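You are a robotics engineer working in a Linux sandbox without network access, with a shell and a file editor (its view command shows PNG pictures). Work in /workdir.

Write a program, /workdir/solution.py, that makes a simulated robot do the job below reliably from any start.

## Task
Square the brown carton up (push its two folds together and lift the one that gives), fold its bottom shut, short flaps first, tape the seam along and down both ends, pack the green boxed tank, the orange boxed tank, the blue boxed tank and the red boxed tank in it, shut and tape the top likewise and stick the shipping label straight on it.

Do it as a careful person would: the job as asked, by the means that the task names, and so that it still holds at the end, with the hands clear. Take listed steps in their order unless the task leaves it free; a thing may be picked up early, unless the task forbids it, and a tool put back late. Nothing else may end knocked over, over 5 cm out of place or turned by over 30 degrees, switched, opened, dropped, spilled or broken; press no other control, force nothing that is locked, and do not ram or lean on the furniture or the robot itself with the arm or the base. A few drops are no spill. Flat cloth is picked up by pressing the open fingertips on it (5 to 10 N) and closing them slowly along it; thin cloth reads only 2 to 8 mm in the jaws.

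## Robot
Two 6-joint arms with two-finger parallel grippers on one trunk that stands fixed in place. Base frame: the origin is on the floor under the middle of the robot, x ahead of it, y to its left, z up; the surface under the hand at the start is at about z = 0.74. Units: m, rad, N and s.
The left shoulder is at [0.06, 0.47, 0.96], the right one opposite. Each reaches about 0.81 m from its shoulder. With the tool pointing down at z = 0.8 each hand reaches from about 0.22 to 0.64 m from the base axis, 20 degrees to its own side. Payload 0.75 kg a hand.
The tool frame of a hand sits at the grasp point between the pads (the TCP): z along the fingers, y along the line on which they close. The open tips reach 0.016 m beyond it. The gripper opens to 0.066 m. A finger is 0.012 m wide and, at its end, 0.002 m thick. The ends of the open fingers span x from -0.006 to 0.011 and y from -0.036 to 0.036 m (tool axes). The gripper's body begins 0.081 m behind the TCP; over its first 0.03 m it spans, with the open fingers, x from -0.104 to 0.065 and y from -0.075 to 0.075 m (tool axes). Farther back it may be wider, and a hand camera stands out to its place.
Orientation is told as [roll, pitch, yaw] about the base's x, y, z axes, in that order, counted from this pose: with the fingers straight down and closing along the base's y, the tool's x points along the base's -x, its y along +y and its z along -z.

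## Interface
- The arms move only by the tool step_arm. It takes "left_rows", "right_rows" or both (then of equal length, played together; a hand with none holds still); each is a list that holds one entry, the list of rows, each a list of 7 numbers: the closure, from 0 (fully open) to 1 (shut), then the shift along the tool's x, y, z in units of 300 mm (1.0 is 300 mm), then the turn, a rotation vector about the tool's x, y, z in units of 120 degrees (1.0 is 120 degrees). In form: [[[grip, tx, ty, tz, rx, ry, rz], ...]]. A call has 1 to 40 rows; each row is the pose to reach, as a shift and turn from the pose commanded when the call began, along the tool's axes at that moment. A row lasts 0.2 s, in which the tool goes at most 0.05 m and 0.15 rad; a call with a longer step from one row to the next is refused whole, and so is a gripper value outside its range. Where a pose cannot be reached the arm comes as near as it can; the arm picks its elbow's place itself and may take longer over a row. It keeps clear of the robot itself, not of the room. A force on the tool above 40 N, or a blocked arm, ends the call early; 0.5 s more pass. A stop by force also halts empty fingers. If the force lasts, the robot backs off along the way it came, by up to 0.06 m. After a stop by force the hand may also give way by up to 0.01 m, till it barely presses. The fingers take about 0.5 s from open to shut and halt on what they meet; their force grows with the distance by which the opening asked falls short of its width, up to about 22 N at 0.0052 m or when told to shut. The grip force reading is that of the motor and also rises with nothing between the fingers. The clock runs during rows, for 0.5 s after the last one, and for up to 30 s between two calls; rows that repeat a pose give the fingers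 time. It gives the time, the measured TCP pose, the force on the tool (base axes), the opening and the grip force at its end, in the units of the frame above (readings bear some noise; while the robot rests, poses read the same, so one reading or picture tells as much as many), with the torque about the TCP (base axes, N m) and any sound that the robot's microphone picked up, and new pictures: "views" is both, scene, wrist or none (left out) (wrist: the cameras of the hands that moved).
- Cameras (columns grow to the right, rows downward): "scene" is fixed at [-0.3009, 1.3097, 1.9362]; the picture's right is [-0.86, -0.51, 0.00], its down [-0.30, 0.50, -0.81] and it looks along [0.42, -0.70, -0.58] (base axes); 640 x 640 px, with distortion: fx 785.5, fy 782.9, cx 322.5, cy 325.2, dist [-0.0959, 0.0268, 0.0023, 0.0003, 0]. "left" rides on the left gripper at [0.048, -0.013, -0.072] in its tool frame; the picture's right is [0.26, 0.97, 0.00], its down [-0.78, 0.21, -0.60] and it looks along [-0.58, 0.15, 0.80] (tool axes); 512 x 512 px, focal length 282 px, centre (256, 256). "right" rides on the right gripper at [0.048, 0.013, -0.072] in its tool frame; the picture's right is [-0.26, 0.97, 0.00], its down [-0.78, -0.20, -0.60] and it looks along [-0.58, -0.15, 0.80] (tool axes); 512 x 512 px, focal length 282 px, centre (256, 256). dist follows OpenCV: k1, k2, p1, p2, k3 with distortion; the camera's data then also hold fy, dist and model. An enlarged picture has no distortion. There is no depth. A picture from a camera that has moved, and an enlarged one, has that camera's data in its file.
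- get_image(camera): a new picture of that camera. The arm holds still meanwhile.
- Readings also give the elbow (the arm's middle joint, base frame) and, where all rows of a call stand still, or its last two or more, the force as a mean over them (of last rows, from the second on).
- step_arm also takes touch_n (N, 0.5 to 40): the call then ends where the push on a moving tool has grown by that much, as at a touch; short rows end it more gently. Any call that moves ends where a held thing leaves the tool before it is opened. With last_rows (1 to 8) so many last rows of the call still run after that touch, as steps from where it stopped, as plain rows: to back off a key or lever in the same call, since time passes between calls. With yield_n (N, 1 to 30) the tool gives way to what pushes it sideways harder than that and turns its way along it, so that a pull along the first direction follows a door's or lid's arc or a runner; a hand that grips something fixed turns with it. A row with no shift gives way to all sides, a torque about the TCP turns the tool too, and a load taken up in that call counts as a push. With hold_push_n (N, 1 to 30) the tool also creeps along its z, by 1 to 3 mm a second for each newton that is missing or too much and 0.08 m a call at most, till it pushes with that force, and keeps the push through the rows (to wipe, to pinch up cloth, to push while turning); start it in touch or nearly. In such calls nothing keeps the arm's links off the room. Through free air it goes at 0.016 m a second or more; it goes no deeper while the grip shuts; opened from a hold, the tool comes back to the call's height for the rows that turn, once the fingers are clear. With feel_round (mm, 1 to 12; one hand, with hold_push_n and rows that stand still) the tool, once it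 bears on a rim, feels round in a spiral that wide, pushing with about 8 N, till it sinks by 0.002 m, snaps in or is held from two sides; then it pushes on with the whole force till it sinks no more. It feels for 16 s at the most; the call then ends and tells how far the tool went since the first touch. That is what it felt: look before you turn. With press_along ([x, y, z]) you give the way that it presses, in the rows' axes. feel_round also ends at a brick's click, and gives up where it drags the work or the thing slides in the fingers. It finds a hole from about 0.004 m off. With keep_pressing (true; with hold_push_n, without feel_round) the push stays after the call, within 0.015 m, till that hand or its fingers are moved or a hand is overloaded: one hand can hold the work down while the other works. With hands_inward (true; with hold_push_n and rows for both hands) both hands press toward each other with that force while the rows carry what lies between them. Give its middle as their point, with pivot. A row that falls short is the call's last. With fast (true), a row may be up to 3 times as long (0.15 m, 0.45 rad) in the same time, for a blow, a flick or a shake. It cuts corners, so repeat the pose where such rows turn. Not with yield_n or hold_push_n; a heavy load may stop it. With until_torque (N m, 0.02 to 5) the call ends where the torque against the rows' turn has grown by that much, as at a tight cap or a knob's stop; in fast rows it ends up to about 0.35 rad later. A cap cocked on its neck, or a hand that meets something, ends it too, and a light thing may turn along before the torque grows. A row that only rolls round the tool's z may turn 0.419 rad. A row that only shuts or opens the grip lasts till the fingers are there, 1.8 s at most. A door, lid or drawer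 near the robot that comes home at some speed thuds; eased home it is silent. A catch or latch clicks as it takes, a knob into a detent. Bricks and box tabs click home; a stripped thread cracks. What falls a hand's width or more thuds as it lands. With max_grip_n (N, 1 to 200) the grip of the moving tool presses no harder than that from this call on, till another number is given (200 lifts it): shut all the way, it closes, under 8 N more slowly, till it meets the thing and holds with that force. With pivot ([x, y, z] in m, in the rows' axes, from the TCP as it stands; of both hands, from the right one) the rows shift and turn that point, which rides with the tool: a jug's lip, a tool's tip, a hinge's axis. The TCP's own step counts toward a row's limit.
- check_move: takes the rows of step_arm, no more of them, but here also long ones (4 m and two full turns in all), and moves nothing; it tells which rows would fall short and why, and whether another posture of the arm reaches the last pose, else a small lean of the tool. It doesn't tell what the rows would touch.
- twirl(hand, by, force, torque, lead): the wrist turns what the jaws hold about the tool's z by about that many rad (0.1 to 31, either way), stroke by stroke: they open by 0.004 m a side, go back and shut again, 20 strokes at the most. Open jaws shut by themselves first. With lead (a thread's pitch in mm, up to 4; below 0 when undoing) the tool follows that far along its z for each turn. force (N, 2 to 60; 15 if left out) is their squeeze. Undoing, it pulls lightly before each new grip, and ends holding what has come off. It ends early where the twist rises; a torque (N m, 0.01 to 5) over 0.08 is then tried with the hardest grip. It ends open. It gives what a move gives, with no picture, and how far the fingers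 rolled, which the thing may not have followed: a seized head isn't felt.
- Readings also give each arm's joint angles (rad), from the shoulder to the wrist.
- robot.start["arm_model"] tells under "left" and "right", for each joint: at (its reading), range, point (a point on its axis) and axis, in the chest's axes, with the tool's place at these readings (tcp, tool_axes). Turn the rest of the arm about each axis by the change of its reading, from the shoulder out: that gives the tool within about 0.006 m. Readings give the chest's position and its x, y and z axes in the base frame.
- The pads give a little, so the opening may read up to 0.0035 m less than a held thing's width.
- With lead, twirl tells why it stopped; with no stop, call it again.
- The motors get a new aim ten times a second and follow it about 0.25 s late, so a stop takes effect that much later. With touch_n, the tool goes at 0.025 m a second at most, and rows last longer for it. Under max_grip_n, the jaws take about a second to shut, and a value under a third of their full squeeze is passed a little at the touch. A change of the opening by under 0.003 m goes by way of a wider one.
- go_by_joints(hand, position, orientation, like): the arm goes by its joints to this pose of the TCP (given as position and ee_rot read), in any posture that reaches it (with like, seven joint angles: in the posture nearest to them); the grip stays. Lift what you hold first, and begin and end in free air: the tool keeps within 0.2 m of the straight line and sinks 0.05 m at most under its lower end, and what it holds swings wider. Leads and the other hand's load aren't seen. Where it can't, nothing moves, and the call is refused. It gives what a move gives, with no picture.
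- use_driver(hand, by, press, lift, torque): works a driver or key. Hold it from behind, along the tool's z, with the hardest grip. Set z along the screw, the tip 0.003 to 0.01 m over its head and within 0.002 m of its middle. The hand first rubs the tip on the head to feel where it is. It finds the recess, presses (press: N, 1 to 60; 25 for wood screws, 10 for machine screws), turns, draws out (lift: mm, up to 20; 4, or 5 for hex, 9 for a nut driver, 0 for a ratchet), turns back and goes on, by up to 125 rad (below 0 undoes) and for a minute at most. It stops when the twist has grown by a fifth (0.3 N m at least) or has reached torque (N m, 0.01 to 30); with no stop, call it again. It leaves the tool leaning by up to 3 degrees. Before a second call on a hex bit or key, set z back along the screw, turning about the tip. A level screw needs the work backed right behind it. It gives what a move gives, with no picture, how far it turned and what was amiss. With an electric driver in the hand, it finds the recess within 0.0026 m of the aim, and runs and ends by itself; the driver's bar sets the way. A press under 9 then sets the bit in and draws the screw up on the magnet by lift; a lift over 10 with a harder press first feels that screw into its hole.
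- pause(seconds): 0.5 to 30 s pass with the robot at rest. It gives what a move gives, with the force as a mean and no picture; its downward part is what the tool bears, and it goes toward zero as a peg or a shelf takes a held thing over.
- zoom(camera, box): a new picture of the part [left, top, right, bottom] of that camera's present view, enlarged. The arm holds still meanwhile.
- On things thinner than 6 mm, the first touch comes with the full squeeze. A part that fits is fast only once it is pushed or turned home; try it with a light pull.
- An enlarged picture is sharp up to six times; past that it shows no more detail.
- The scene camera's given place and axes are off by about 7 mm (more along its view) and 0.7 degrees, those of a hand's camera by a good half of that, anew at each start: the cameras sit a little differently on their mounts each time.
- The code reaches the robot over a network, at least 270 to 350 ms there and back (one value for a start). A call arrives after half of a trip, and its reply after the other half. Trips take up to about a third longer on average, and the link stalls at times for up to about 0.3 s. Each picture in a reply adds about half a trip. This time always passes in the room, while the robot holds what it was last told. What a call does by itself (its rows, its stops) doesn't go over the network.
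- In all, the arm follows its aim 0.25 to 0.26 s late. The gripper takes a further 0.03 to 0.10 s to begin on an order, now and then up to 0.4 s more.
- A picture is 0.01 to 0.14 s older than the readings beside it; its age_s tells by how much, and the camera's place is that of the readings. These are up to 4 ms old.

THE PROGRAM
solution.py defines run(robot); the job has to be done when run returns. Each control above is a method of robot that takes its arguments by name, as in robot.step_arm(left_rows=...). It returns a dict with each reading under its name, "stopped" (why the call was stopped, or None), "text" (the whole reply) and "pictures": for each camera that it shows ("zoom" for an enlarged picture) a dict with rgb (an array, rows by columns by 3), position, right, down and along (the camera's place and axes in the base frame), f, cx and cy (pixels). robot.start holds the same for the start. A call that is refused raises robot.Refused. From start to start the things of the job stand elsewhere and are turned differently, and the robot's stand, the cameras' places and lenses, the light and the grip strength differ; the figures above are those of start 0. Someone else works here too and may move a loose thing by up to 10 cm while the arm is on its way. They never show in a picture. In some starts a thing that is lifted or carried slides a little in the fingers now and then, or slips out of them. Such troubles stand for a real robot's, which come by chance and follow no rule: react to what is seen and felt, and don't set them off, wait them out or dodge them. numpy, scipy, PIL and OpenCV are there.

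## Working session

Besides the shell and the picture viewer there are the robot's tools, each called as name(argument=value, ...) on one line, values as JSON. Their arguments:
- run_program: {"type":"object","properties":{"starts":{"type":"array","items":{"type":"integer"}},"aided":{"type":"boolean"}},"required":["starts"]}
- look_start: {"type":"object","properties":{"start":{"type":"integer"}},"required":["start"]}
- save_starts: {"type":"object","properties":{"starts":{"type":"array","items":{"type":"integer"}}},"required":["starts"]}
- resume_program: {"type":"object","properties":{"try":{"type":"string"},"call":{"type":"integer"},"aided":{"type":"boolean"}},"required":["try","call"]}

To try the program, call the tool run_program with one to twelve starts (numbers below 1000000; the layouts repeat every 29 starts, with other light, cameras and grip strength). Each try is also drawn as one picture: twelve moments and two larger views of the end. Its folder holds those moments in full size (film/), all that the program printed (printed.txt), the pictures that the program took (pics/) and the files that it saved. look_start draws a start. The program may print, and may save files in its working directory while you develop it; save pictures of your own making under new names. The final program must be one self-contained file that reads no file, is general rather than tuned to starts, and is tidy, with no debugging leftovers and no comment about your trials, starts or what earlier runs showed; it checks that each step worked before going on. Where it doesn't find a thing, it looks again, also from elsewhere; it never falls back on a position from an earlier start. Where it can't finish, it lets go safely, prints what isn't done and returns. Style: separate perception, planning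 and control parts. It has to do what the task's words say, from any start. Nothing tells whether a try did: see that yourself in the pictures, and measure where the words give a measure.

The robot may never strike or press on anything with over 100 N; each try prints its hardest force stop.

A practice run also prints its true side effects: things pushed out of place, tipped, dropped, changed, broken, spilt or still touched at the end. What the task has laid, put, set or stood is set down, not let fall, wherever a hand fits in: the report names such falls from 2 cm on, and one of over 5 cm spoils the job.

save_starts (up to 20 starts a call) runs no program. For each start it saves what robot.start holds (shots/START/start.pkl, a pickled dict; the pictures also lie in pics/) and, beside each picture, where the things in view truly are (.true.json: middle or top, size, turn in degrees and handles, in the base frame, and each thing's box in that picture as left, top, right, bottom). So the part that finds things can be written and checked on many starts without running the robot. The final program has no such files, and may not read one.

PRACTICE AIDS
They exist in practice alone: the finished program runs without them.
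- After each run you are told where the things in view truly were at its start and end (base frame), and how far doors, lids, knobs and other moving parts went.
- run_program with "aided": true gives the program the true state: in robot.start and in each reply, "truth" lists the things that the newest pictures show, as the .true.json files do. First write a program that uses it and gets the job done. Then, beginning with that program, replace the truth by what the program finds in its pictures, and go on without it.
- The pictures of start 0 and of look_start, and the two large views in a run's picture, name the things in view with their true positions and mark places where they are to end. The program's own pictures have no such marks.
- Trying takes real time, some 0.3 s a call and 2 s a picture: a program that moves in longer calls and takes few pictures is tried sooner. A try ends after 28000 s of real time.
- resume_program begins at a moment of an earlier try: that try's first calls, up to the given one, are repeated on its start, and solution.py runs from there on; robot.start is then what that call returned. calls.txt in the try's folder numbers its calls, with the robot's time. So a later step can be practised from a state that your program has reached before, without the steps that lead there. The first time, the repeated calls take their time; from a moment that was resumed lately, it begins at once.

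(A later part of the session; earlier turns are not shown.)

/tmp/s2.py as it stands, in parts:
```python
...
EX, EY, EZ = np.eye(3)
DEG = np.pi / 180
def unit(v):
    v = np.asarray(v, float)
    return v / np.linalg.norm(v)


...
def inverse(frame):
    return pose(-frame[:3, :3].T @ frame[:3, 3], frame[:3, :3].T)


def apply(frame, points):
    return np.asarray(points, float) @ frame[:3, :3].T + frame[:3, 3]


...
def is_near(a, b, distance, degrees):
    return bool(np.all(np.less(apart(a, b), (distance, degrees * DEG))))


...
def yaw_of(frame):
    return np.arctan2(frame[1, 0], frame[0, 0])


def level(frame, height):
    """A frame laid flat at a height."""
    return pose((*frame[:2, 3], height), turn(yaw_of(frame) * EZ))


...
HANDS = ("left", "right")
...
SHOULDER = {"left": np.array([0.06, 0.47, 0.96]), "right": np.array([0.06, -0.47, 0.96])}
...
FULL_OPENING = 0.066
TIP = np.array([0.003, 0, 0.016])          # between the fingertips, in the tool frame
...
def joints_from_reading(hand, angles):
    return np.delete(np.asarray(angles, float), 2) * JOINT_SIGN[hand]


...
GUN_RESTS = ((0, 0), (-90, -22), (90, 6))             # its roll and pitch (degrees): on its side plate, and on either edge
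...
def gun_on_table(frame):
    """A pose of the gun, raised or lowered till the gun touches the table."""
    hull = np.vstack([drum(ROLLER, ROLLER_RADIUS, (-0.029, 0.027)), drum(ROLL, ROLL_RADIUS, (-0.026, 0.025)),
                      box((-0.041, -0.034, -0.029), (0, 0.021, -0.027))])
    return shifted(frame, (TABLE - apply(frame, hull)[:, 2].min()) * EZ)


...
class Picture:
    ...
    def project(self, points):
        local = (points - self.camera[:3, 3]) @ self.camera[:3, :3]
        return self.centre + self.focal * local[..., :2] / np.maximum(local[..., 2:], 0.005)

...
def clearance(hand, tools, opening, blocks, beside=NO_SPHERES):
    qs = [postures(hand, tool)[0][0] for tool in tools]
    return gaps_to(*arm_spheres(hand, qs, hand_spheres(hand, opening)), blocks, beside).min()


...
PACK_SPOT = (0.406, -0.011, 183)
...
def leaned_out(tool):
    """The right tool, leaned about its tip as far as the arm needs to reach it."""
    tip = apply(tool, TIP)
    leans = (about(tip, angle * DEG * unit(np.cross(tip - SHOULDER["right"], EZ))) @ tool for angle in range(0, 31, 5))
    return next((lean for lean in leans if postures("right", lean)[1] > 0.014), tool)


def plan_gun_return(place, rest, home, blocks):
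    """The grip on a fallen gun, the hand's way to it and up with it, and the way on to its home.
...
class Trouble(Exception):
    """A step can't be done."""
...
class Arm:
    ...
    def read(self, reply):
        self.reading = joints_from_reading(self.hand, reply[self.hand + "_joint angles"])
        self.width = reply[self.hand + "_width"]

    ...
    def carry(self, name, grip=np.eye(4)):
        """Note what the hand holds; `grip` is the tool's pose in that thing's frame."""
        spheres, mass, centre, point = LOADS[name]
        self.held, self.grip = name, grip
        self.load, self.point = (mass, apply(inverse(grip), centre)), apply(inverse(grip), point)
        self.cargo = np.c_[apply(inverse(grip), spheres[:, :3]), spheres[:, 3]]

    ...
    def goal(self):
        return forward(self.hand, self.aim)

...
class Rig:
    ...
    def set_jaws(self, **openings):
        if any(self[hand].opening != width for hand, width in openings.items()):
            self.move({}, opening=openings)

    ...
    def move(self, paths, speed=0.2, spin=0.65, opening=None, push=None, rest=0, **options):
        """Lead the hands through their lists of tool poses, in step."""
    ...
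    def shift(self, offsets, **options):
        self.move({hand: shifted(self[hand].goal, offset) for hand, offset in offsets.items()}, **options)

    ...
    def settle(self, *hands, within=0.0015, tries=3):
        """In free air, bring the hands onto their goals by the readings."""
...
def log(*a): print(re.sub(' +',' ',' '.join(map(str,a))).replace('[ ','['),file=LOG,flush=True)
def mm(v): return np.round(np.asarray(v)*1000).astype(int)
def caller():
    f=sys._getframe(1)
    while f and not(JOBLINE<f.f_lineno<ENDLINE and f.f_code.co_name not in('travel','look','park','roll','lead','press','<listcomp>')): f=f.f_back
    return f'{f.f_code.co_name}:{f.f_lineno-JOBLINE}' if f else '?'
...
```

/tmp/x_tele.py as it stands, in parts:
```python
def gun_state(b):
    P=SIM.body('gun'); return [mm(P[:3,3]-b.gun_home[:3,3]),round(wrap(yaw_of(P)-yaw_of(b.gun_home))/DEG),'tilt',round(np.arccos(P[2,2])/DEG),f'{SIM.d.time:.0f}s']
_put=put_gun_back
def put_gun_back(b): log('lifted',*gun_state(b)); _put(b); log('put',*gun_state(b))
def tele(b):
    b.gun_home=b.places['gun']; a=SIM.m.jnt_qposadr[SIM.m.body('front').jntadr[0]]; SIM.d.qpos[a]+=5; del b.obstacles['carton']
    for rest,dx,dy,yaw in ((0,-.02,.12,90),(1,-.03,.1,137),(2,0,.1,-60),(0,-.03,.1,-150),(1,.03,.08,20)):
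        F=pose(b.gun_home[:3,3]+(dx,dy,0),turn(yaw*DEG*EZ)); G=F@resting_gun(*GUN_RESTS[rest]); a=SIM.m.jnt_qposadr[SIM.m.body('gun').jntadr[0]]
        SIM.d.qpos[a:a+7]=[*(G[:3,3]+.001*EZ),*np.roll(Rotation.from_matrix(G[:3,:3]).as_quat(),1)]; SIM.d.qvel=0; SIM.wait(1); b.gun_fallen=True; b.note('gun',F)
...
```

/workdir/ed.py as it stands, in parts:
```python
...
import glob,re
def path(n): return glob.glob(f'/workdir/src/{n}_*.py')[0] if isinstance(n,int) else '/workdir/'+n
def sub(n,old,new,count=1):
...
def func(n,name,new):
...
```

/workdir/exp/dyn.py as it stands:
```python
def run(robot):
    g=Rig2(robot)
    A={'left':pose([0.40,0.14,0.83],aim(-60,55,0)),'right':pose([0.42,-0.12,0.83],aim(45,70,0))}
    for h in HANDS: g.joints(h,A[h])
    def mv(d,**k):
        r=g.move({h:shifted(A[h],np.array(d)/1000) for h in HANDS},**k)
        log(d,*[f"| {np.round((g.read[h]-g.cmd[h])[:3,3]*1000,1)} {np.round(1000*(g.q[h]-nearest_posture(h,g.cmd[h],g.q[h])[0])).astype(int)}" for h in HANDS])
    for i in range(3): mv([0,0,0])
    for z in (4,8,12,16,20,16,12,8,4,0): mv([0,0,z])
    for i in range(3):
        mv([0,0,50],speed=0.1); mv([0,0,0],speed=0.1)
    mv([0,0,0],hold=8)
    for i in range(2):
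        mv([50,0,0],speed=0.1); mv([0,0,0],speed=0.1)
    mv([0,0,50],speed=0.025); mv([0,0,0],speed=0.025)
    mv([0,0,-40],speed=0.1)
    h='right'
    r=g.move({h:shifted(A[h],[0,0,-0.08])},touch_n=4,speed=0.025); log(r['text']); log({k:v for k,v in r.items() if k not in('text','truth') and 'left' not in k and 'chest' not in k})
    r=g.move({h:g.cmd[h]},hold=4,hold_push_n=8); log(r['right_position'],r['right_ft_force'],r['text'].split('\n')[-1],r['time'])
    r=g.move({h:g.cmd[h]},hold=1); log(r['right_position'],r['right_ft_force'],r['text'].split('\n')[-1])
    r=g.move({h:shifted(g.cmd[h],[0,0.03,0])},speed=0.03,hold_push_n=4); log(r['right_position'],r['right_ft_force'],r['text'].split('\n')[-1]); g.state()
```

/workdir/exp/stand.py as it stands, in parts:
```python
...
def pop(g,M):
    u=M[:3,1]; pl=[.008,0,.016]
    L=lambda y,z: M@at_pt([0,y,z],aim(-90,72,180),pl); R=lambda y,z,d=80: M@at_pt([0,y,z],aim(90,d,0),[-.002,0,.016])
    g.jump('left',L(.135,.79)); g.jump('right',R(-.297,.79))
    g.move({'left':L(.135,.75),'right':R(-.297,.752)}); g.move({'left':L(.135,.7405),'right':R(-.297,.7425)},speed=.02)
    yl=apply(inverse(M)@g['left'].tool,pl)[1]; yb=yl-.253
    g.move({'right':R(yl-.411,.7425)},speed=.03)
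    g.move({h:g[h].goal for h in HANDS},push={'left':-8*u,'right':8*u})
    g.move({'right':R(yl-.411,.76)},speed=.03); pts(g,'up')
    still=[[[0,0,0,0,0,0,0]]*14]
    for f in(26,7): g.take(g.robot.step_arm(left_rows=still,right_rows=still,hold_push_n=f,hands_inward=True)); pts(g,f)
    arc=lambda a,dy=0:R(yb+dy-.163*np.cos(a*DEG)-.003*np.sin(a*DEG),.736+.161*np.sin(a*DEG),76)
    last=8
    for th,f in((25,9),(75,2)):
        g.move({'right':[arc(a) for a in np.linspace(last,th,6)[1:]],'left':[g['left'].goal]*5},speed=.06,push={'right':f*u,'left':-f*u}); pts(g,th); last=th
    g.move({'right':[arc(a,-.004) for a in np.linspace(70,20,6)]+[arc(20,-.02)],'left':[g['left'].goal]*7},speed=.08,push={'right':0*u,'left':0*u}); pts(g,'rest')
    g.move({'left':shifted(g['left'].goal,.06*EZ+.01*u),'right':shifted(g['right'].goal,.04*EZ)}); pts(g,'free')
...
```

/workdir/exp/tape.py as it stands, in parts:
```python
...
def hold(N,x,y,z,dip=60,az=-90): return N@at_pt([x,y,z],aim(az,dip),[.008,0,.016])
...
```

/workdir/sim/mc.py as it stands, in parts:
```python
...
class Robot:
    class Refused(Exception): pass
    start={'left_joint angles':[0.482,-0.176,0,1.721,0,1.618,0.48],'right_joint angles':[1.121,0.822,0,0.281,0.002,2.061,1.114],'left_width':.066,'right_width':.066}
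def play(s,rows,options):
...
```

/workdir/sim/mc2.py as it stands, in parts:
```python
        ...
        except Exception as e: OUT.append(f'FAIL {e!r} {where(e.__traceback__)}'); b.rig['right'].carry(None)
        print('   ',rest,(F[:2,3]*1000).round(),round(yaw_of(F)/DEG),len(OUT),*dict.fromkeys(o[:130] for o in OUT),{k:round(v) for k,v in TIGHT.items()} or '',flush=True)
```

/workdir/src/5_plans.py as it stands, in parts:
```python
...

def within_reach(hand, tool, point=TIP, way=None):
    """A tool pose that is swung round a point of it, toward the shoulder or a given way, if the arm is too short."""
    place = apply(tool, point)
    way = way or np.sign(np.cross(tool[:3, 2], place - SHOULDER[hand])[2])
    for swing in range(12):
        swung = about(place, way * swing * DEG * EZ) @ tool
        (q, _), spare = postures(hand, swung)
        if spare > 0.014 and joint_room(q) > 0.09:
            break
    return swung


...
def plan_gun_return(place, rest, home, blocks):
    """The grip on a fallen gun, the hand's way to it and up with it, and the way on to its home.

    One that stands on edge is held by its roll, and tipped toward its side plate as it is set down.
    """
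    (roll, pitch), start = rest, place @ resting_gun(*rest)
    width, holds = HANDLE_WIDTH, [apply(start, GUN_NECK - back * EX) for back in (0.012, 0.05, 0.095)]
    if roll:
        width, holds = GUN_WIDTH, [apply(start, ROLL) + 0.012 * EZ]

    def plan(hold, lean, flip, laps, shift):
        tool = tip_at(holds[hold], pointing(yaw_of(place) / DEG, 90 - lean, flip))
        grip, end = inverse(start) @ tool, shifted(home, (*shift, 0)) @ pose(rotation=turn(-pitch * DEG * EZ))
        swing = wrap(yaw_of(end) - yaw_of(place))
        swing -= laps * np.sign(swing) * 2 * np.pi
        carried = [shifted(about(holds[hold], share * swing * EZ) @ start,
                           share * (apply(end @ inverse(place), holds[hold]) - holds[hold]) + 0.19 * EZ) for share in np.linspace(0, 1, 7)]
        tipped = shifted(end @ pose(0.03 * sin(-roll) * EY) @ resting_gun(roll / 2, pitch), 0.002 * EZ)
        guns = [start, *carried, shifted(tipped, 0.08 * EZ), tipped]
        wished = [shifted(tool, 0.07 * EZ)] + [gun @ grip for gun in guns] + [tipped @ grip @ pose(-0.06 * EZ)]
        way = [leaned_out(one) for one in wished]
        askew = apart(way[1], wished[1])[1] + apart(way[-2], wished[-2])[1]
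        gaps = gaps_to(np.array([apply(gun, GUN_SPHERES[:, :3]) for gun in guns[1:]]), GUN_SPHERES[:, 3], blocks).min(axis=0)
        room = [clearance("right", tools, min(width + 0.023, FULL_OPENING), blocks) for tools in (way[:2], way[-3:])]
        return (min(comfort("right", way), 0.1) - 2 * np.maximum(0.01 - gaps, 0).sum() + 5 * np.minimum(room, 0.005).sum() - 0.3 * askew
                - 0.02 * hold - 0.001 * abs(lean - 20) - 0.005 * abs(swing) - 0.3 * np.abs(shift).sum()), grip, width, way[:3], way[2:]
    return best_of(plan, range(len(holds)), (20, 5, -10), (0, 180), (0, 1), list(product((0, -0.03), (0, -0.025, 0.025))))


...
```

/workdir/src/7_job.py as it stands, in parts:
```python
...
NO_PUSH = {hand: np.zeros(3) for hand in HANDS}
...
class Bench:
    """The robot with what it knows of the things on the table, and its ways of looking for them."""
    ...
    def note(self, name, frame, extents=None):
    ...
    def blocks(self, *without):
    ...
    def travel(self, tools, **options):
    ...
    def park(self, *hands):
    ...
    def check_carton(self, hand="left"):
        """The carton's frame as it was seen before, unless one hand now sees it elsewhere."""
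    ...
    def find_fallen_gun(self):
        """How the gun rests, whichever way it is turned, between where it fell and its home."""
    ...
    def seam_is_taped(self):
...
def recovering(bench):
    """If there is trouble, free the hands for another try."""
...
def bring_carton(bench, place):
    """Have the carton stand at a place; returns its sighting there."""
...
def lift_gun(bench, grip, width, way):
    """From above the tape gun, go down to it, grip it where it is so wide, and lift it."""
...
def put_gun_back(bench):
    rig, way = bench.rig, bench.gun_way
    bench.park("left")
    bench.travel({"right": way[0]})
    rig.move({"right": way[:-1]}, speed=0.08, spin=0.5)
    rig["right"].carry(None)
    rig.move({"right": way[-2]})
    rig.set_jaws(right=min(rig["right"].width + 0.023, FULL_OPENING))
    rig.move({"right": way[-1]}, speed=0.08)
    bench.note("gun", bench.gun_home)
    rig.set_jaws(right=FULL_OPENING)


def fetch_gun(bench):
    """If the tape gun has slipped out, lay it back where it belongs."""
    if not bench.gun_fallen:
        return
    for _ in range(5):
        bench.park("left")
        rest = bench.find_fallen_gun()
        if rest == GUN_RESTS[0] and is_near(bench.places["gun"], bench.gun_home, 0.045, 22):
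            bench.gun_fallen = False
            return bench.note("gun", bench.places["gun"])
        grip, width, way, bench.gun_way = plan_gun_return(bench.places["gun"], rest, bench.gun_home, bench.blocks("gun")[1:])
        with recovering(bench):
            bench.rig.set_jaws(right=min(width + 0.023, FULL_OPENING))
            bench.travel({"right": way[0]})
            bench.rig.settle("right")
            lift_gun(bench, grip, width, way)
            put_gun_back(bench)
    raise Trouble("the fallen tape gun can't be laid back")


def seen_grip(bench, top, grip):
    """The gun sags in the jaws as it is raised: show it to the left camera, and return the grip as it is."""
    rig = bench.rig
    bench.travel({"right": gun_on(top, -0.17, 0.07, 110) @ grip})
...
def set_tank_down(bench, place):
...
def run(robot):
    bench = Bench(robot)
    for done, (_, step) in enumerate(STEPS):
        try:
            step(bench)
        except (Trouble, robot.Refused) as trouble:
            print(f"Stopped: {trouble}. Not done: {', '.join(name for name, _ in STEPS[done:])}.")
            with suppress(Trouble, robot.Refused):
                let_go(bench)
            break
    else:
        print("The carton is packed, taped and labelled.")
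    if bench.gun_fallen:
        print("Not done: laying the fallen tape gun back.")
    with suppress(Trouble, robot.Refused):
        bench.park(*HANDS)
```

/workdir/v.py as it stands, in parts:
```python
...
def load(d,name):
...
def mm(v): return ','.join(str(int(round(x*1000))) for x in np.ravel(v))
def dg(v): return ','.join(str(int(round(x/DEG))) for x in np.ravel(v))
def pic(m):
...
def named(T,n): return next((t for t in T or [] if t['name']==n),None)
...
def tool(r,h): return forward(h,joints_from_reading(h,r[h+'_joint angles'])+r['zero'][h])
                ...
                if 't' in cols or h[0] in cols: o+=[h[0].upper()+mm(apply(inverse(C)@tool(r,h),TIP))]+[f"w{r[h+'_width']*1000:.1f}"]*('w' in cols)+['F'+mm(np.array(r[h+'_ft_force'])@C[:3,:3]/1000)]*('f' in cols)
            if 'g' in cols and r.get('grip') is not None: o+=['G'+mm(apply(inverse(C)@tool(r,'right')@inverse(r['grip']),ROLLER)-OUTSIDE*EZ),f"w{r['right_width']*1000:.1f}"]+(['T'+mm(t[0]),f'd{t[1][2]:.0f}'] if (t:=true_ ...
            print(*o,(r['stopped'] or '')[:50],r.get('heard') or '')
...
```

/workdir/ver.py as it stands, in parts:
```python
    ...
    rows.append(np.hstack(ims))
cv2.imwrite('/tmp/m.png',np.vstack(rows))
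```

```bash
cd /workdir; ls runs/078_start20/film | tr '\n' ' '; python3 - <<'E'
import cv2,glob,numpy as np
ims=[]
for s in (20,27,23,2,117,101,8,4):
    f=sorted(glob.glob(f'runs/078_start{s}/film/*.png'))[-2]; im=cv2.imread(f); im=cv2.resize(im,(400,int(400*im.shape[0]/im.shape[1])),interpolation=cv2.INTER_AREA); cv2.putText(im,str(s),(5,25),0,.8,(0,255,255),2); ims.append(im)
cv2.imwrite('/tmp/m.png',np.vstack([np.hstack(ims[:4]),np.hstack(ims[4:])]))
E
cat > /tmp/q6.py <<'E'
import sys; sys.path.insert(0,'/workdir')
from v import *
for s in (20,27,23):
    M=load(f'runs/078_start{s}','meta')[-6:]; print(s,[(m['n'],(t['centre'],t['yaw'],t.get('tilt')) if (t:=named(m['truth'],'red tape gun')) else None) for m in M])
E
python3 /tmp/q6.py
```

```text
00_0s.png 01_21s.png 02_62s.png 03_91s.png 04_120s.png 05_172s.png 06_216s.png 07_309s.png 08_387s.png 09_483s.png 10_668s.png 11_733s.png 20 [(331, None), (333, ([0.634, -0.324, 0.767], 173.0, 176)), (335, ([0.634, -0.324, 0.767], 173.0, 176)), (337, ([0.634, -0.324, 0.767], 173.0, 176)), (339, None), (341, None)]
27 [(272, None), (274, ([0.668, -0.4, 0.768], 173.0, 178)), (276, ([0.668, -0.4, 0.768], 173.0, 178)), (278, ([0.668, -0.4, 0.768], 173.0, 178)), (280, None), (282, None)]
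23 [(322, None), (324, ([0.685, -0.352, 0.807], 143.0, 148)), (326, ([0.685, -0.352, 0.807], 143.0, 148)), (328, ([0.685, -0.352, 0.807], 143.0, 148)), (330, None), (332, None)]
```

View /tmp/m.png

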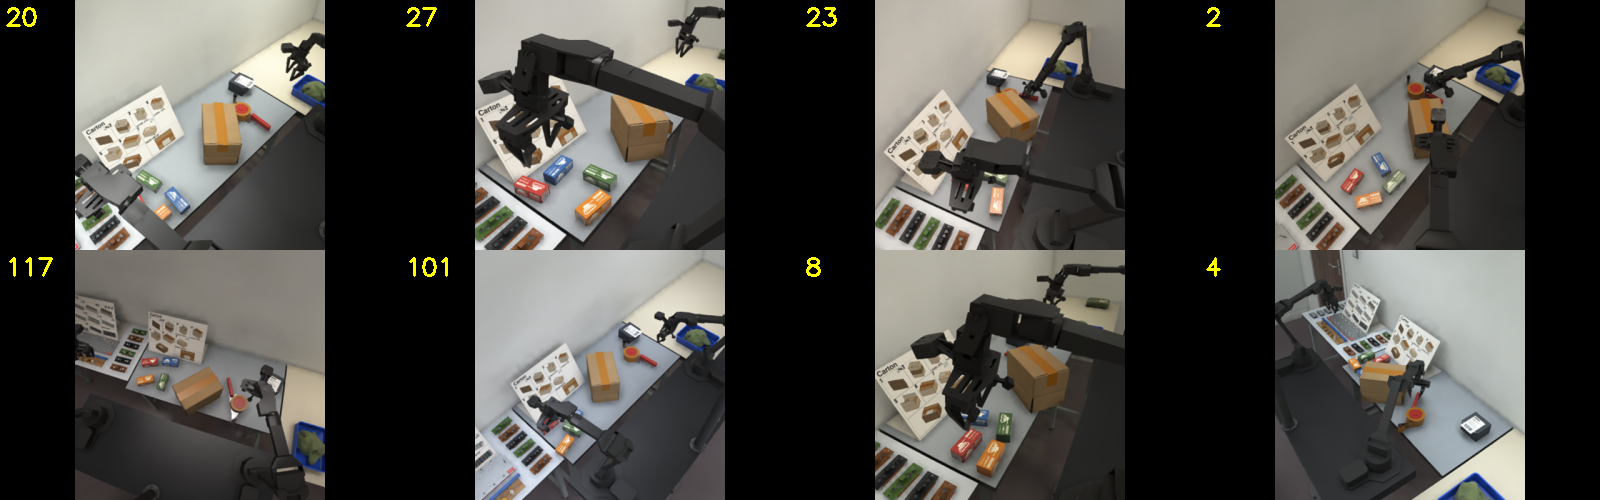

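```bash
cd /workdir && cat > /tmp/q6.py <<'E'
import sys; sys.path.insert(0,'/workdir')
from v import *
ims=[]
for s in (20,27,8,4,10,23,101):
    M=[m for m in load(f'runs/078_start{s}','meta')[-6:] if named(m['truth'],'red tape gun')]; m=M[1]; p=pic(m); t=named(m['truth'],'red tape gun')
    c=np.clip(p.project(np.array(t['centre'])).astype(int),140,372); im=cv2.resize(np.ascontiguousarray(p.raw[c[1]-140:c[1]+140,c[0]-140:c[0]+140,::-1]),(400,400)); cv2.putText(im,str(s),(5,25),0,.8,(0,255,255),2); ims.append(im)
im=cv2.imread(sorted(glob.glob('runs/078_start2/film/*.png'))[-1]); h,w=im.shape[:2]; ims.append(cv2.resize(im[int(.15*h):int(.6*h),int(w/2+.05*h):int(w/2+.5*h)],(400,400)))
cv2.imwrite('/tmp/m.png',np.vstack([np.hstack(ims[:4]),np.hstack(ims[4:])]))
for s,a,b in ((2,235,251),(117,276,285),(4,247,251),(20,276,281)):
    print('#',s)
    for r in load(f'runs/078_start{s}','rec'):
        if a<=r['n']<=b and 'right_width' in r:
            T=tool(r,'right'); print(r['n'],r['who'],len(r['args'].get('right_rows',[[]])[0]),mm(apply(T,TIP)),mm(T[:3,2]/100),'q',dg(joints_from_reading('right',r['right_joint angles'])),'w',mm(r['right_width']),r['right_ft_force'],(r['stopped'] or '')[:18])
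E
python3 /tmp/q6.py
```

```text
# 2
235 fetch_gun:437 7 587,-175,825 2,1,-10 q 29,53,48,-1,72,12 w 45 [-10.2, -5.0, -1.0] 
236 fetch_gun:438 1 590,-173,823 2,1,-10 q 29,54,46,-1,72,12 w 45 [-10.6, -5.6, -0.3] 
237 lift_gun:381 6 591,-173,753 2,1,-10 q 29,60,48,-1,65,12 w 45 [-0.9, -0.3, 1.6] 
238 lift_gun:382 1 589,-174,748 2,1,-10 q 29,60,48,-1,64,12 w 45 [9.1, 4.8, -2.5] 
239 lift_gun:382 1 589,-173,751 2,1,-10 q 29,60,48,-1,64,12 w 45 [10.2, 4.9, -2.7] 
240 lift_gun:382 1 590,-173,752 2,1,-10 q 29,59,49,-1,63,12 w 45 [9.2, 6.5, -2.8] 
241 lift_gun:383 1 589,-173,752 2,1,-10 q 29,59,49,-1,63,12 w 22 [7.6, 4.8, -0.6] 
242 lift_gun:389 10 589,-174,939 2,1,-10 q 29,46,40,-1,82,11 w 22 [-0.4, 0.0, -5.5] 
243 put_gun_back:413 0 589,-175,940 2,1,-10 q 29,46,40,-1,82,11 w 22 [0.6, -0.2, -6.1] 
244 put_gun_back:414 1 589,-175,942 2,1,-10 q 29,46,39,-1,83,11 w 22 [-4.0, -2.5, -5.9] 
245 put_gun_back:415 40 497,-303,921 -1,0,-10 q 19,27,76,4,84,-158 w 50 [-5.0, -1.0, 8.4] stopped in row 35 
246 let_go:162 0 497,-303,921 -1,0,-10 q 19,27,76,4,84,-158 w 49 [-4.4, -2.1, 8.1] 
247 let_go:162 7 504,-301,1004 0,0,-10 q 19,24,64,4,95,-158 w 25 [-1.9, -1.0, 0.8] 
248 put_gun_back:413 0 503,-301,1004 0,0,-10 q 19,24,64,4,95,-158 w 25 [-1.3, -1.1, -0.3] 
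249 put_gun_back:414 0 502,-304,1005 0,0,-10 q 19,24,64,3,96,-158 w 24 [-3.7, -0.9, 1.9] 
250 put_gun_back:414 20 589,-179,948 2,1,-10 q 29,45,40,-1,83,11 w 22 [-10.0, -6.9, -1.6] 
251 put_gun_back:415 40 503,-307,927 -1,0,-10 q 19,27,75,3,84,-159 w 47 [-4.0, -1.6, 9.0] stopped in row 35 
# 117
276 fetch_gun:437 16 741,-273,826 6,0,-8 q 20,60,42,-14,43,-114 w 45 [-9.9, -3.9, 1.1] 
277 fetch_gun:438 1 740,-272,822 6,0,-8 q 20,60,43,-14,43,-114 w 45 [1.0, 0.5, 0.9] 
278 lift_gun:381 6 752,-280,774 6,0,-8 q 19,66,41,-17,36,-112 w 45 [-5.6, -4.4, 9.3] 
279 lift_gun:382 1 751,-281,772 6,0,-8 q 19,65,43,-18,35,-112 w 44 [10.1, -1.0, 14.2] 
280 lift_gun:382 1 751,-282,771 6,0,-8 q 19,65,42,-17,36,-112 w 44 [-2.7, -7.4, 17.6] 
281 lift_gun:382 1 752,-281,771 6,0,-8 q 19,66,41,-17,36,-112 w 44 [-4.0, -7.5, 19.9] 
282 lift_gun:383 1 749,-274,768 6,0,-8 q 20,66,41,-16,36,-112 w 29 [-4.6, -6.4, 18.3] 
283 let_go:162 0 749,-274,768 6,0,-8 q 20,66,41,-16,36,-112 w 29 [-4.0, -5.4, 18.1] 
284 let_go:162 7 715,-259,788 6,0,-8 q 22,59,50,-15,40,-112 w 23 [11.4, 4.5, -5.9] 
285 put_gun_back:413 0 715,-259,787 6,0,-8 q 22,59,50,-15,40,-112 w 22 [9.7, 3.7, -4.5] 
# 4
247 fetch_gun:437 5 475,-225,843 -2,-2,-10 q 31,46,59,-2,92,-1 w 45 [-3.9, -6.7, 16.6] 
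248 fetch_gun:438 1 475,-224,843 -2,-2,-10 q 31,46,58,-1,92,-1 w 45 [3.7, -6.9, 26.7] 
249 fetch_gun:438 1 475,-224,844 -2,-2,-10 q 31,46,58,-1,92,-1 w 45 [-0.2, -13.0, 33.9] 
250 fetch_gun:438 1 475,-223,844 -2,-2,-10 q 31,46,58,-1,92,-1 w 45 [-1.8, -0.8, 3.4] stopped in row 1 (
251 let_go:162 0 475,-223,844 -2,-2,-10 q 31,46,58,-1,92,-1 w 45 [-0.1, -0.5, 1.6] 
# 20
276 fetch_gun:437 5 428,-228,831 2,1,-10 q 33,20,105,1,44,20 w 45 [-5.7, -4.0, 8.7] 
277 fetch_gun:438 1 431,-225,831 2,1,-10 q 33,21,105,1,43,20 w 45 [0.7, 0.4, 15.8] 
278 fetch_gun:438 1 430,-226,830 2,1,-10 q 33,21,105,1,43,20 w 45 [1.9, 0.5, 17.3] 
279 fetch_gun:438 1 429,-227,830 2,1,-10 q 33,21,106,1,43,20 w 45 [3.7, 1.6, 20.6] 
280 lift_gun:381 6 434,-220,828 2,1,-10 q 33,21,106,1,40,20 w 45 [-0.3, 0.4, 2.7] stopped in row 4 (
281 let_go:162 0 434,-220,828 2,1,-10 q 33,21,106,1,40,20 w 45 [-0.5, 0.8, 1.3] 
```

View /tmp/m.png

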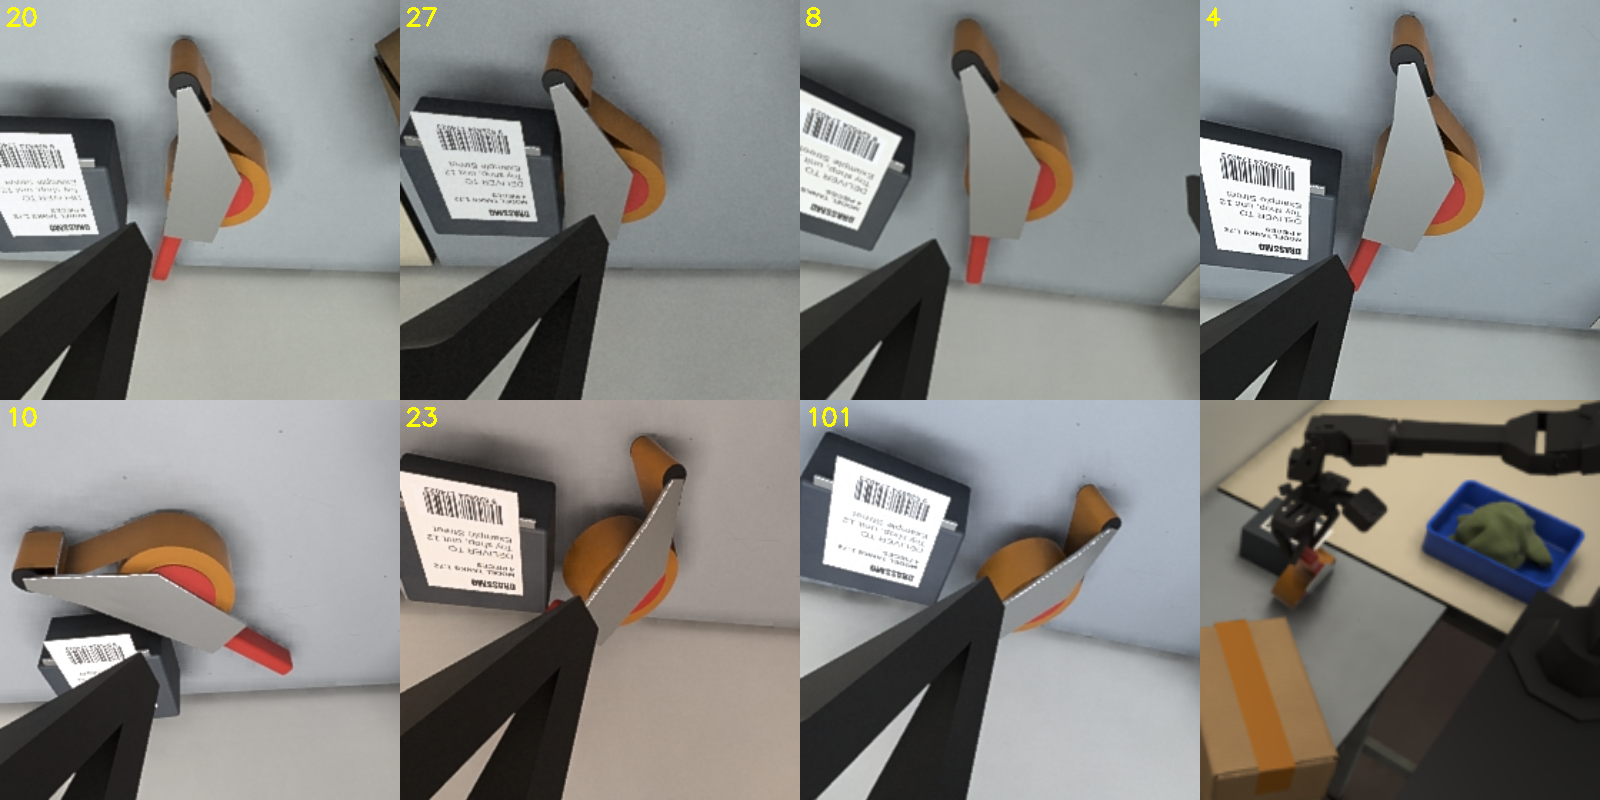

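```bash
cd /workdir && cat > /tmp/q6.py <<'E'
import sys; sys.path.insert(0,'/workdir')
from v import *
for s in (101,117,8,4,10,20,27,2,23):
    R=load(f'runs/078_start{s}','rec'); o=[]
    for a,r in zip(R,R[1:]):
        if r['who']=='lift_gun:389' and a['who']!=r['who'] and abs(apply(r['grip'],TIP)[0]+.04)>.002:
            W=[x for x in R if r['n']<=x['n']<r['n']+9 and x['who'] in('lift_gun:389','put_gun_back:415','put_gun_back:417')]
            o.append(f"x{mm(apply(r['grip'],TIP)[0])} w{mm([x['right_width'] for x in W])} Fz{[round(x['right_ft_force'][2]) for x in W]}")
    print(s,*o,sep=' | ')
E
python3 /tmp/q6.py; for r in 074 076 077; do for d in runs/${r}_start*; do t=$(grep -v "packed, taped" $d/printed.txt | cut -c1-90 | tr '\n' '|'); [ -n "$t" ] && echo "$d: $t"; done; done
```

```text
101 | x-52 w22,22,22,22 Fz[-7, -3, 0, 2] | x35 w54,54,54 Fz[-6, -2, 1]
117 | x-52 w22,22,22 Fz[-7, 1, 1]
8 | x35 w54,54,54 Fz[-8, 1, 1]
4 | x-52 w22,22,22 Fz[-6, 1, 2]
10 | x-52 w22,22,22,22 Fz[-7, -1, 1, 1]
20 | x-52 w22,22,22,22 Fz[-7, -1, 1, 1]
27 | x-52 w22,22,22,22 Fz[-7, 1, 2, 1]
2 | x-135 w22,50 Fz[-6, 8]
23 | x-90 w22,22,22,22 Fz[-6, 2, 0, 1] | x-52 w22,22,22 Fz[-8, 0, 1]
runs/074_start20: Setback: the jaws don't get round the green tank.|Setback: the jaws don't get round the green tank.|Setback: the jaws don't get round the green tank.|Setback: the jaws don't get round the green tank.|Stopped: the green tank can't be packed. Not done: packing the tanks, folding the top shut|
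runs/074_start21: Setback: a hand has lost what it held.|Setback: a hand has lost what it held.|
runs/074_start22: Setback: a hand has lost what it held.|
runs/076_start121: Setback: a hand has lost what it held.|
runs/076_start126: Setback: a hand has lost what it held.|
runs/077_start117: Setback: a hand has lost what it held.|Setback: the gun isn't to be seen.|Setback: the gun isn't to be seen.|Setback: the gun isn't to be seen.|Stopped: the tape doesn't cover the seam. Not done: taping the bottom, turning the carton |
runs/077_start124: Setback: a hand has lost what it held.|Setback: stopped in row 5 (right hand): the force on the tool passed its limit at 40 N (th|Setback: stopped in row 5 (right hand): the force on the tool passed its limit at 40 N (th|Setback: stopped in row 5 (right hand): the force on the tool passed its limit at 40 N (th|Stopped: the tape doesn't cover the seam. Not done: taping the top, sticking the label on.|
```

```bash
cd /workdir && cat > /tmp/e.py <<'E'
from ed import *
sub(5,"for back in (0.012, 0.05, 0.095)]","for back in (0.012, 0.05)]")
func(7,'let_go','''def write_off_load(bench, arm):
    """What has left a hand is expected below it."""
    bench.note(arm.held, level(arm.tool @ inverse(arm.grip), bench.places[arm.held][2, 3]))
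    bench.gun_fallen |= arm.held == "gun"
    arm.carry(None)


def back_off(rig, hand):
    arm = rig[hand]
    for offset in (0.05 * EZ - 0.02 * arm.goal[:3, 2], 0.04 * unit(SHOULDER[hand] + 0.5 * EZ - arm.tip)):
        with suppress(Trouble):
            return rig.shift({hand: offset}, speed=0.05, push=NO_PUSH)


def leave_gun(bench):
    """Put the tape gun back or, failing that, set it down right below the hand."""
    rig, arm = bench.rig, bench.rig["right"]
    with suppress(Trouble):
        if not bench.gun_fallen:
            return put_gun_back(bench)
    if arm.held:
        with suppress(Trouble):
            if not arm.has_lost_load:
                rig.move({"right": leaned_out(gun_on_table(arm.goal @ inverse(arm.grip)) @ arm.grip)}, speed=0.05)
        write_off_load(bench, arm)
    rig.set_jaws(right=FULL_OPENING)
    back_off(rig, "right")


def let_go(bench):
    """Back both hands off and put down what they hold."""
    rig = bench.rig
    for arm in rig.arms.values():
        if arm.has_lost_load:
            write_off_load(bench, arm)
    for hand in HANDS:
        back_off(rig, hand)
    if rig["right"].held == "gun":
        leave_gun(bench)
    if rig["left"].held:
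        set_tank_down(bench, bench.places[rig["left"].held])
    rig["right"].carry(None)
    rig.set_jaws(left=FULL_OPENING, right=FULL_OPENING)
''')
func(7,'fetch_gun','''def fetch_gun(bench):
    """If the tape gun has slipped out, lay it back where it belongs; the carton may have to make room for that."""
    if not bench.gun_fallen:
        return
    bench.check_carton()
    for attempt in range(6):
        bench.park("left")
        rest = bench.find_fallen_gun()
        if rest == GUN_RESTS[0] and is_near(bench.places["gun"], bench.gun_home, 0.045, 22):
            bench.gun_fallen = False
            return bench.note("gun", bench.places["gun"])
        grip, width, way, bench.gun_way = plan_gun_return(bench.places["gun"], rest, bench.gun_home, bench.blocks("gun")[1:])
        with recovering(bench):
            if attempt == 0 and clearance("right", way, opening_for(width), bench.obstacles["carton"]) < 0.005:
                bring_carton(bench, PACK_SPOT)
                continue
            bench.rig.set_jaws(right=opening_for(width))
            bench.travel({"right": way[0]})
            bench.rig.settle("right")
            lift_gun(bench, grip, width, way)
            put_gun_back(bench)
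    raise Trouble("the fallen tape gun can't be laid back")
''')
sub(7,'rig.set_jaws(right=min(rig["right"].width + 0.023, FULL_OPENING))','rig.set_jaws(right=opening_for(rig["right"].width))')
sub(5,'min(width + 0.023, FULL_OPENING), blocks) for tools','opening_for(width), blocks) for tools')
sub(5,'''def within_reach(hand''','''def opening_for(width):
    """How far the jaws open round a thing."""
    return min(width + 0.023, FULL_OPENING)


def within_reach(hand''')
E
PYTHONPATH=. python3 /tmp/e.py; ./lint.py; sed -n 150,205p src/7_job.py
sed -i 's/a=apply(b.places\[.carton.\],(0,-.2,0)); p=a+rng.uniform(-.1,1.2)/a=apply(b.places["carton"],(0,-.2,0)); p=a+rng.uniform(-.2,.8)/' sim/mc2.py
sed -i "s/print('   ',rest,/print('   ','moved'*(abs(wrap(yaw_of(b.places['carton'])-93*DEG))<.3).item(),rest,/" sim/mc2.py
(timeout 170 sim/mc2.py 40 52 > /tmp/a.txt 2>&1 & timeout 170 sim/mc2.py 52 64 > /tmp/b.txt 2>&1; wait); cat /tmp/a.txt /tmp/b.txt | grep -c . ; cat /tmp/a.txt /tmp/b.txt | cut -c1-330 | grep -E 'SETB|FAIL|\{|moved|Error'
```

```text
unused: set()
search unused {'merit'}
2328 lines; longest 139 ; over 140: 0

def write_off_load(bench, arm):
    """What has left a hand is expected below it."""
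    bench.note(arm.held, level(arm.tool @ inverse(arm.grip), bench.places[arm.held][2, 3]))
    bench.gun_fallen |= arm.held == "gun"
    arm.carry(None)


def back_off(rig, hand):
    arm = rig[hand]
    for offset in (0.05 * EZ - 0.02 * arm.goal[:3, 2], 0.04 * unit(SHOULDER[hand] + 0.5 * EZ - arm.tip)):
        with suppress(Trouble):
            return rig.shift({hand: offset}, speed=0.05, push=NO_PUSH)


def leave_gun(bench):
    """Put the tape gun back or, failing that, set it down right below the hand."""
    rig, arm = bench.rig, bench.rig["right"]
    with suppress(Trouble):
        if not bench.gun_fallen:
            return put_gun_back(bench)
    if arm.held:
        with suppress(Trouble):
            if not arm.has_lost_load:
                rig.move({"right": leaned_out(gun_on_table(arm.goal @ inverse(arm.grip)) @ arm.grip)}, speed=0.05)
        write_off_load(bench, arm)
    rig.set_jaws(right=FULL_OPENING)
    back_off(rig, "right")


def let_go(bench):
    """Back both hands off and put down what they hold."""
    rig = bench.rig
    for arm in rig.arms.values():
        if arm.has_lost_load:
            write_off_load(bench, arm)
    for hand in HANDS:
        back_off(rig, hand)
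    if rig["right"].held == "gun":
        leave_gun(bench)
    if rig["left"].held:
        set_tank_down(bench, bench.places[rig["left"].held])
    rig["right"].carry(None)
    rig.set_jaws(left=FULL_OPENING, right=FULL_OPENING)


@contextmanager
def recovering(bench):
    """If there is trouble, free the hands for another try."""
    try:
        yield
    except Trouble as trouble:
        print(f"Setback: {trouble}.")
        let_go(bench)


72
    moved (0, 0) [ 526. -222.] -122 0 
    moved (90, 6) [ 545. -284.] 100 0 
    moved (-90, -22) [ 518. -238.] 49 0 
    moved (90, 6) [ 558. -170.] -180 0 
     (0, 0) [ 727. -258.] -146 7 SETBACK there is no free way for the right hand fetch_gun:465 travel:48 FAIL Trouble("the fallen tape gun can't be laid back") fetch_gun:469 
     (-90, -22) [ 562. -225.] -157 0 {('put_gun_back:439', 'r', 6): 2}
60 bot 0.0 0.0 {('tape_seam:538', 'r', 3): 4}
```

```bash
cd /workdir && cat > /tmp/e.py <<'E'
from ed import *
sub(7,'''        with recovering(bench):
            if rolled and bench.seam_is_taped():
                break
''','''        bench.gun_fallen |= not rolled and bench.gun_home is not None
        with recovering(bench):
            if rolled and bench.seam_is_taped():
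                break
''')
import re
s=open('src/7_job.py').read().replace('gun_fallen','gun_astray').replace("        self.gun_astray = False\n","        self.gun_astray = False             # it has slipped out, or may have\n",1)
s=s.replace('print("Not done: laying the fallen tape gun back.")','print("Not done: laying the tape gun back.")')
open('src/7_job.py','w').write(s)
E
PYTHONPATH=. python3 /tmp/e.py; sed -i 's/gun_fallen/gun_astray/' sim/mc2.py /tmp/x_tele.py; ./lint.py
cat > /tmp/x_fail.py <<'E'
_put=put_gun_back; N=[0]
def put_gun_back(b):
    N[0]+=1
    if N[0] in(1,2,3): raise Trouble('test')
    _put(b)
_ffg=Bench.find_fallen_gun
def ffg(b): rest=_ffg(b); log('saw',rest[0],mm(b.places['gun'][:2,3]),round(yaw_of(b.places['gun'])/DEG)); return rest
Bench.find_fallen_gun=ffg
E
./mk.py 8 out=/tmp/s1.py; ./mk.py 4 out=/tmp/s2.py extra=/tmp/x_fail.py; (./loc.py 8 src=/tmp/s1.py q=3 > /tmp/la.txt 2>&1 & ./loc.py 20 src=/tmp/s2.py q=22 > /tmp/lb.txt 2>&1; wait); cut -c1-1300 /tmp/la.txt /tmp/lb.txt
```

```text
unused: set()
search unused {'merit'}
2329 lines; longest 139 ; over 140: 0
seen 855s [424 -64] 136 [2 90 90 90 90 90 90 90 90] | seen 907s [425 -64] 137 [2 90 90 90 90 90 90 90 90] | FAIL 390 Trouble("the label isn't straight on the carton") stick_label:806 911s
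TIGHT 424r.q6=6 405r.q6=7 439r.q6=6 443r.q6=7 445r.q6=7 511r.s=11 520r.q2=5 521r.q2=7
CONTACTS left.finger1~table@60.9-62.5 right.finger1~table@61.0-62.5 left.finger0~table@90.5-92.1 carton.front-bottom~right.cam@190.7-198.5 carton~gun.roller@279.9-792.5 carton~gun.plate2@286.1-752.8 carton~gun.roll@331.8-797.6 left.finger0~tank.green@466.3-558.5 left.finger1~tank.green@466.3-483.0 carton~tank.green@482.1-911.1 left.finger0~tank.orange@495.6-519.1 left.finger1~tank.orange@495.6-591.7 tank.green~tank.orange@510.2-513.8 carton~tank.orange@517.1-911.1 left.finger0~tank.blue@534.6-590.5 left.finger1~tank.blue@534.6-558.8 tank.blue~tank.orange@549.9-553.2 carton~tank.blue@556.7-911.1 left.finger0~tank.red@572.6-590.5 left.finger1~tank.red@572.6-590.5 carton~tank.red@589.8-911.1 carton.back-top~left.motor@602.0-605.6 carton.back-top~left.bracket@613.9-615.2
MOVED carton 165 green 370 orange 377 blue 353 red 431
sim 911s wall 123s
Setback: test.
Setback: test.
seen 53s [422 64] 1 [2] | seen 89s [420 48] 1 [22] | seen 124s [379 -65] 72 [4 0 0 0 0 0 0 0 0] | STEP 2 call 53 124s | seen 146s [381 -66] 72 [-1 0 90 0 91 0 0 0 0] | seen 165s [393 -66] 105 [0 0 90 0 91 0 0 0 0] | seen 184s [409 -65] 138 [0 0 90 0 91 0 0 0 0] | STEP 3 call 100 236s | seen 246s [407 -68] 138 [-2 70 90 68 92 0 0 0 0] | seen 264s [404 -69] 138 [-2 70 90 68 91 0 0 0 0] | SETBACK 145 test tape_seam:539 | seen 368s [349 -8] 139 [-1 90 90 90 90 -1 0 1 2] | seen 370s [352 -10] 138 [-1 90 90 90 90 -1 0 1 2] | saw -90 [639 -245] 139 | SETBACK 165 test fetch_gun:468 | saw -90 [629 -254] 151 | saw 0 [437 -301] 1 | STEP 4 call 188 448s | seen 454s [351 -8] 139 [-1 90 90 90 90 -1 0 1 2] | seen 472s [405 -51] 167 [-2 90 90 90 90 -1 0 1 2] | seen 508s [401 -12] 184 [2 -1 2 1 0 90 90 90 90] | STEP 5 call 212 508s
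TIGHT
CONTACTS left.finger0~tank.blue@18.1-29.1 left.finger1~tank.blue@18.1-29.1 left.finger1~table@66.0-67.6 feeder~gun.roller@66.0-256.4 right.finger1~table@66.1-70.1 left.finger0~table@95.4-96.5 carton.front-bottom~right.cam@194.8-202.5 carton~gun.roller@280.1-359.4 carton~gun.plate2@286.4-286.9 carton~gun.roll@332.0-334.5 gun.roller~right.bracket@386.2-390.1 gun.plate2~right.rail@403.6-403.6 gun.roller~right.motor@403.7-404.7
MOVED carton 159 blue 119 label 8
sim 508s wall 60s
```

```bash
cd /workdir && ./mk.py final && rm -rf old/src_079 && cp -r src old/src_079 && cp solution.py old/solution_079.py && python3 -c "import solution; print(solution.run)" && tail -5 solution.py
```

```text
<function run at 0x7efee9b313a0>
        print("The carton is packed, taped and labelled.")
    if bench.gun_astray:
        print("Not done: laying the tape gun back.")
    with suppress(Trouble, robot.Refused):
        bench.park(*HANDS)
```

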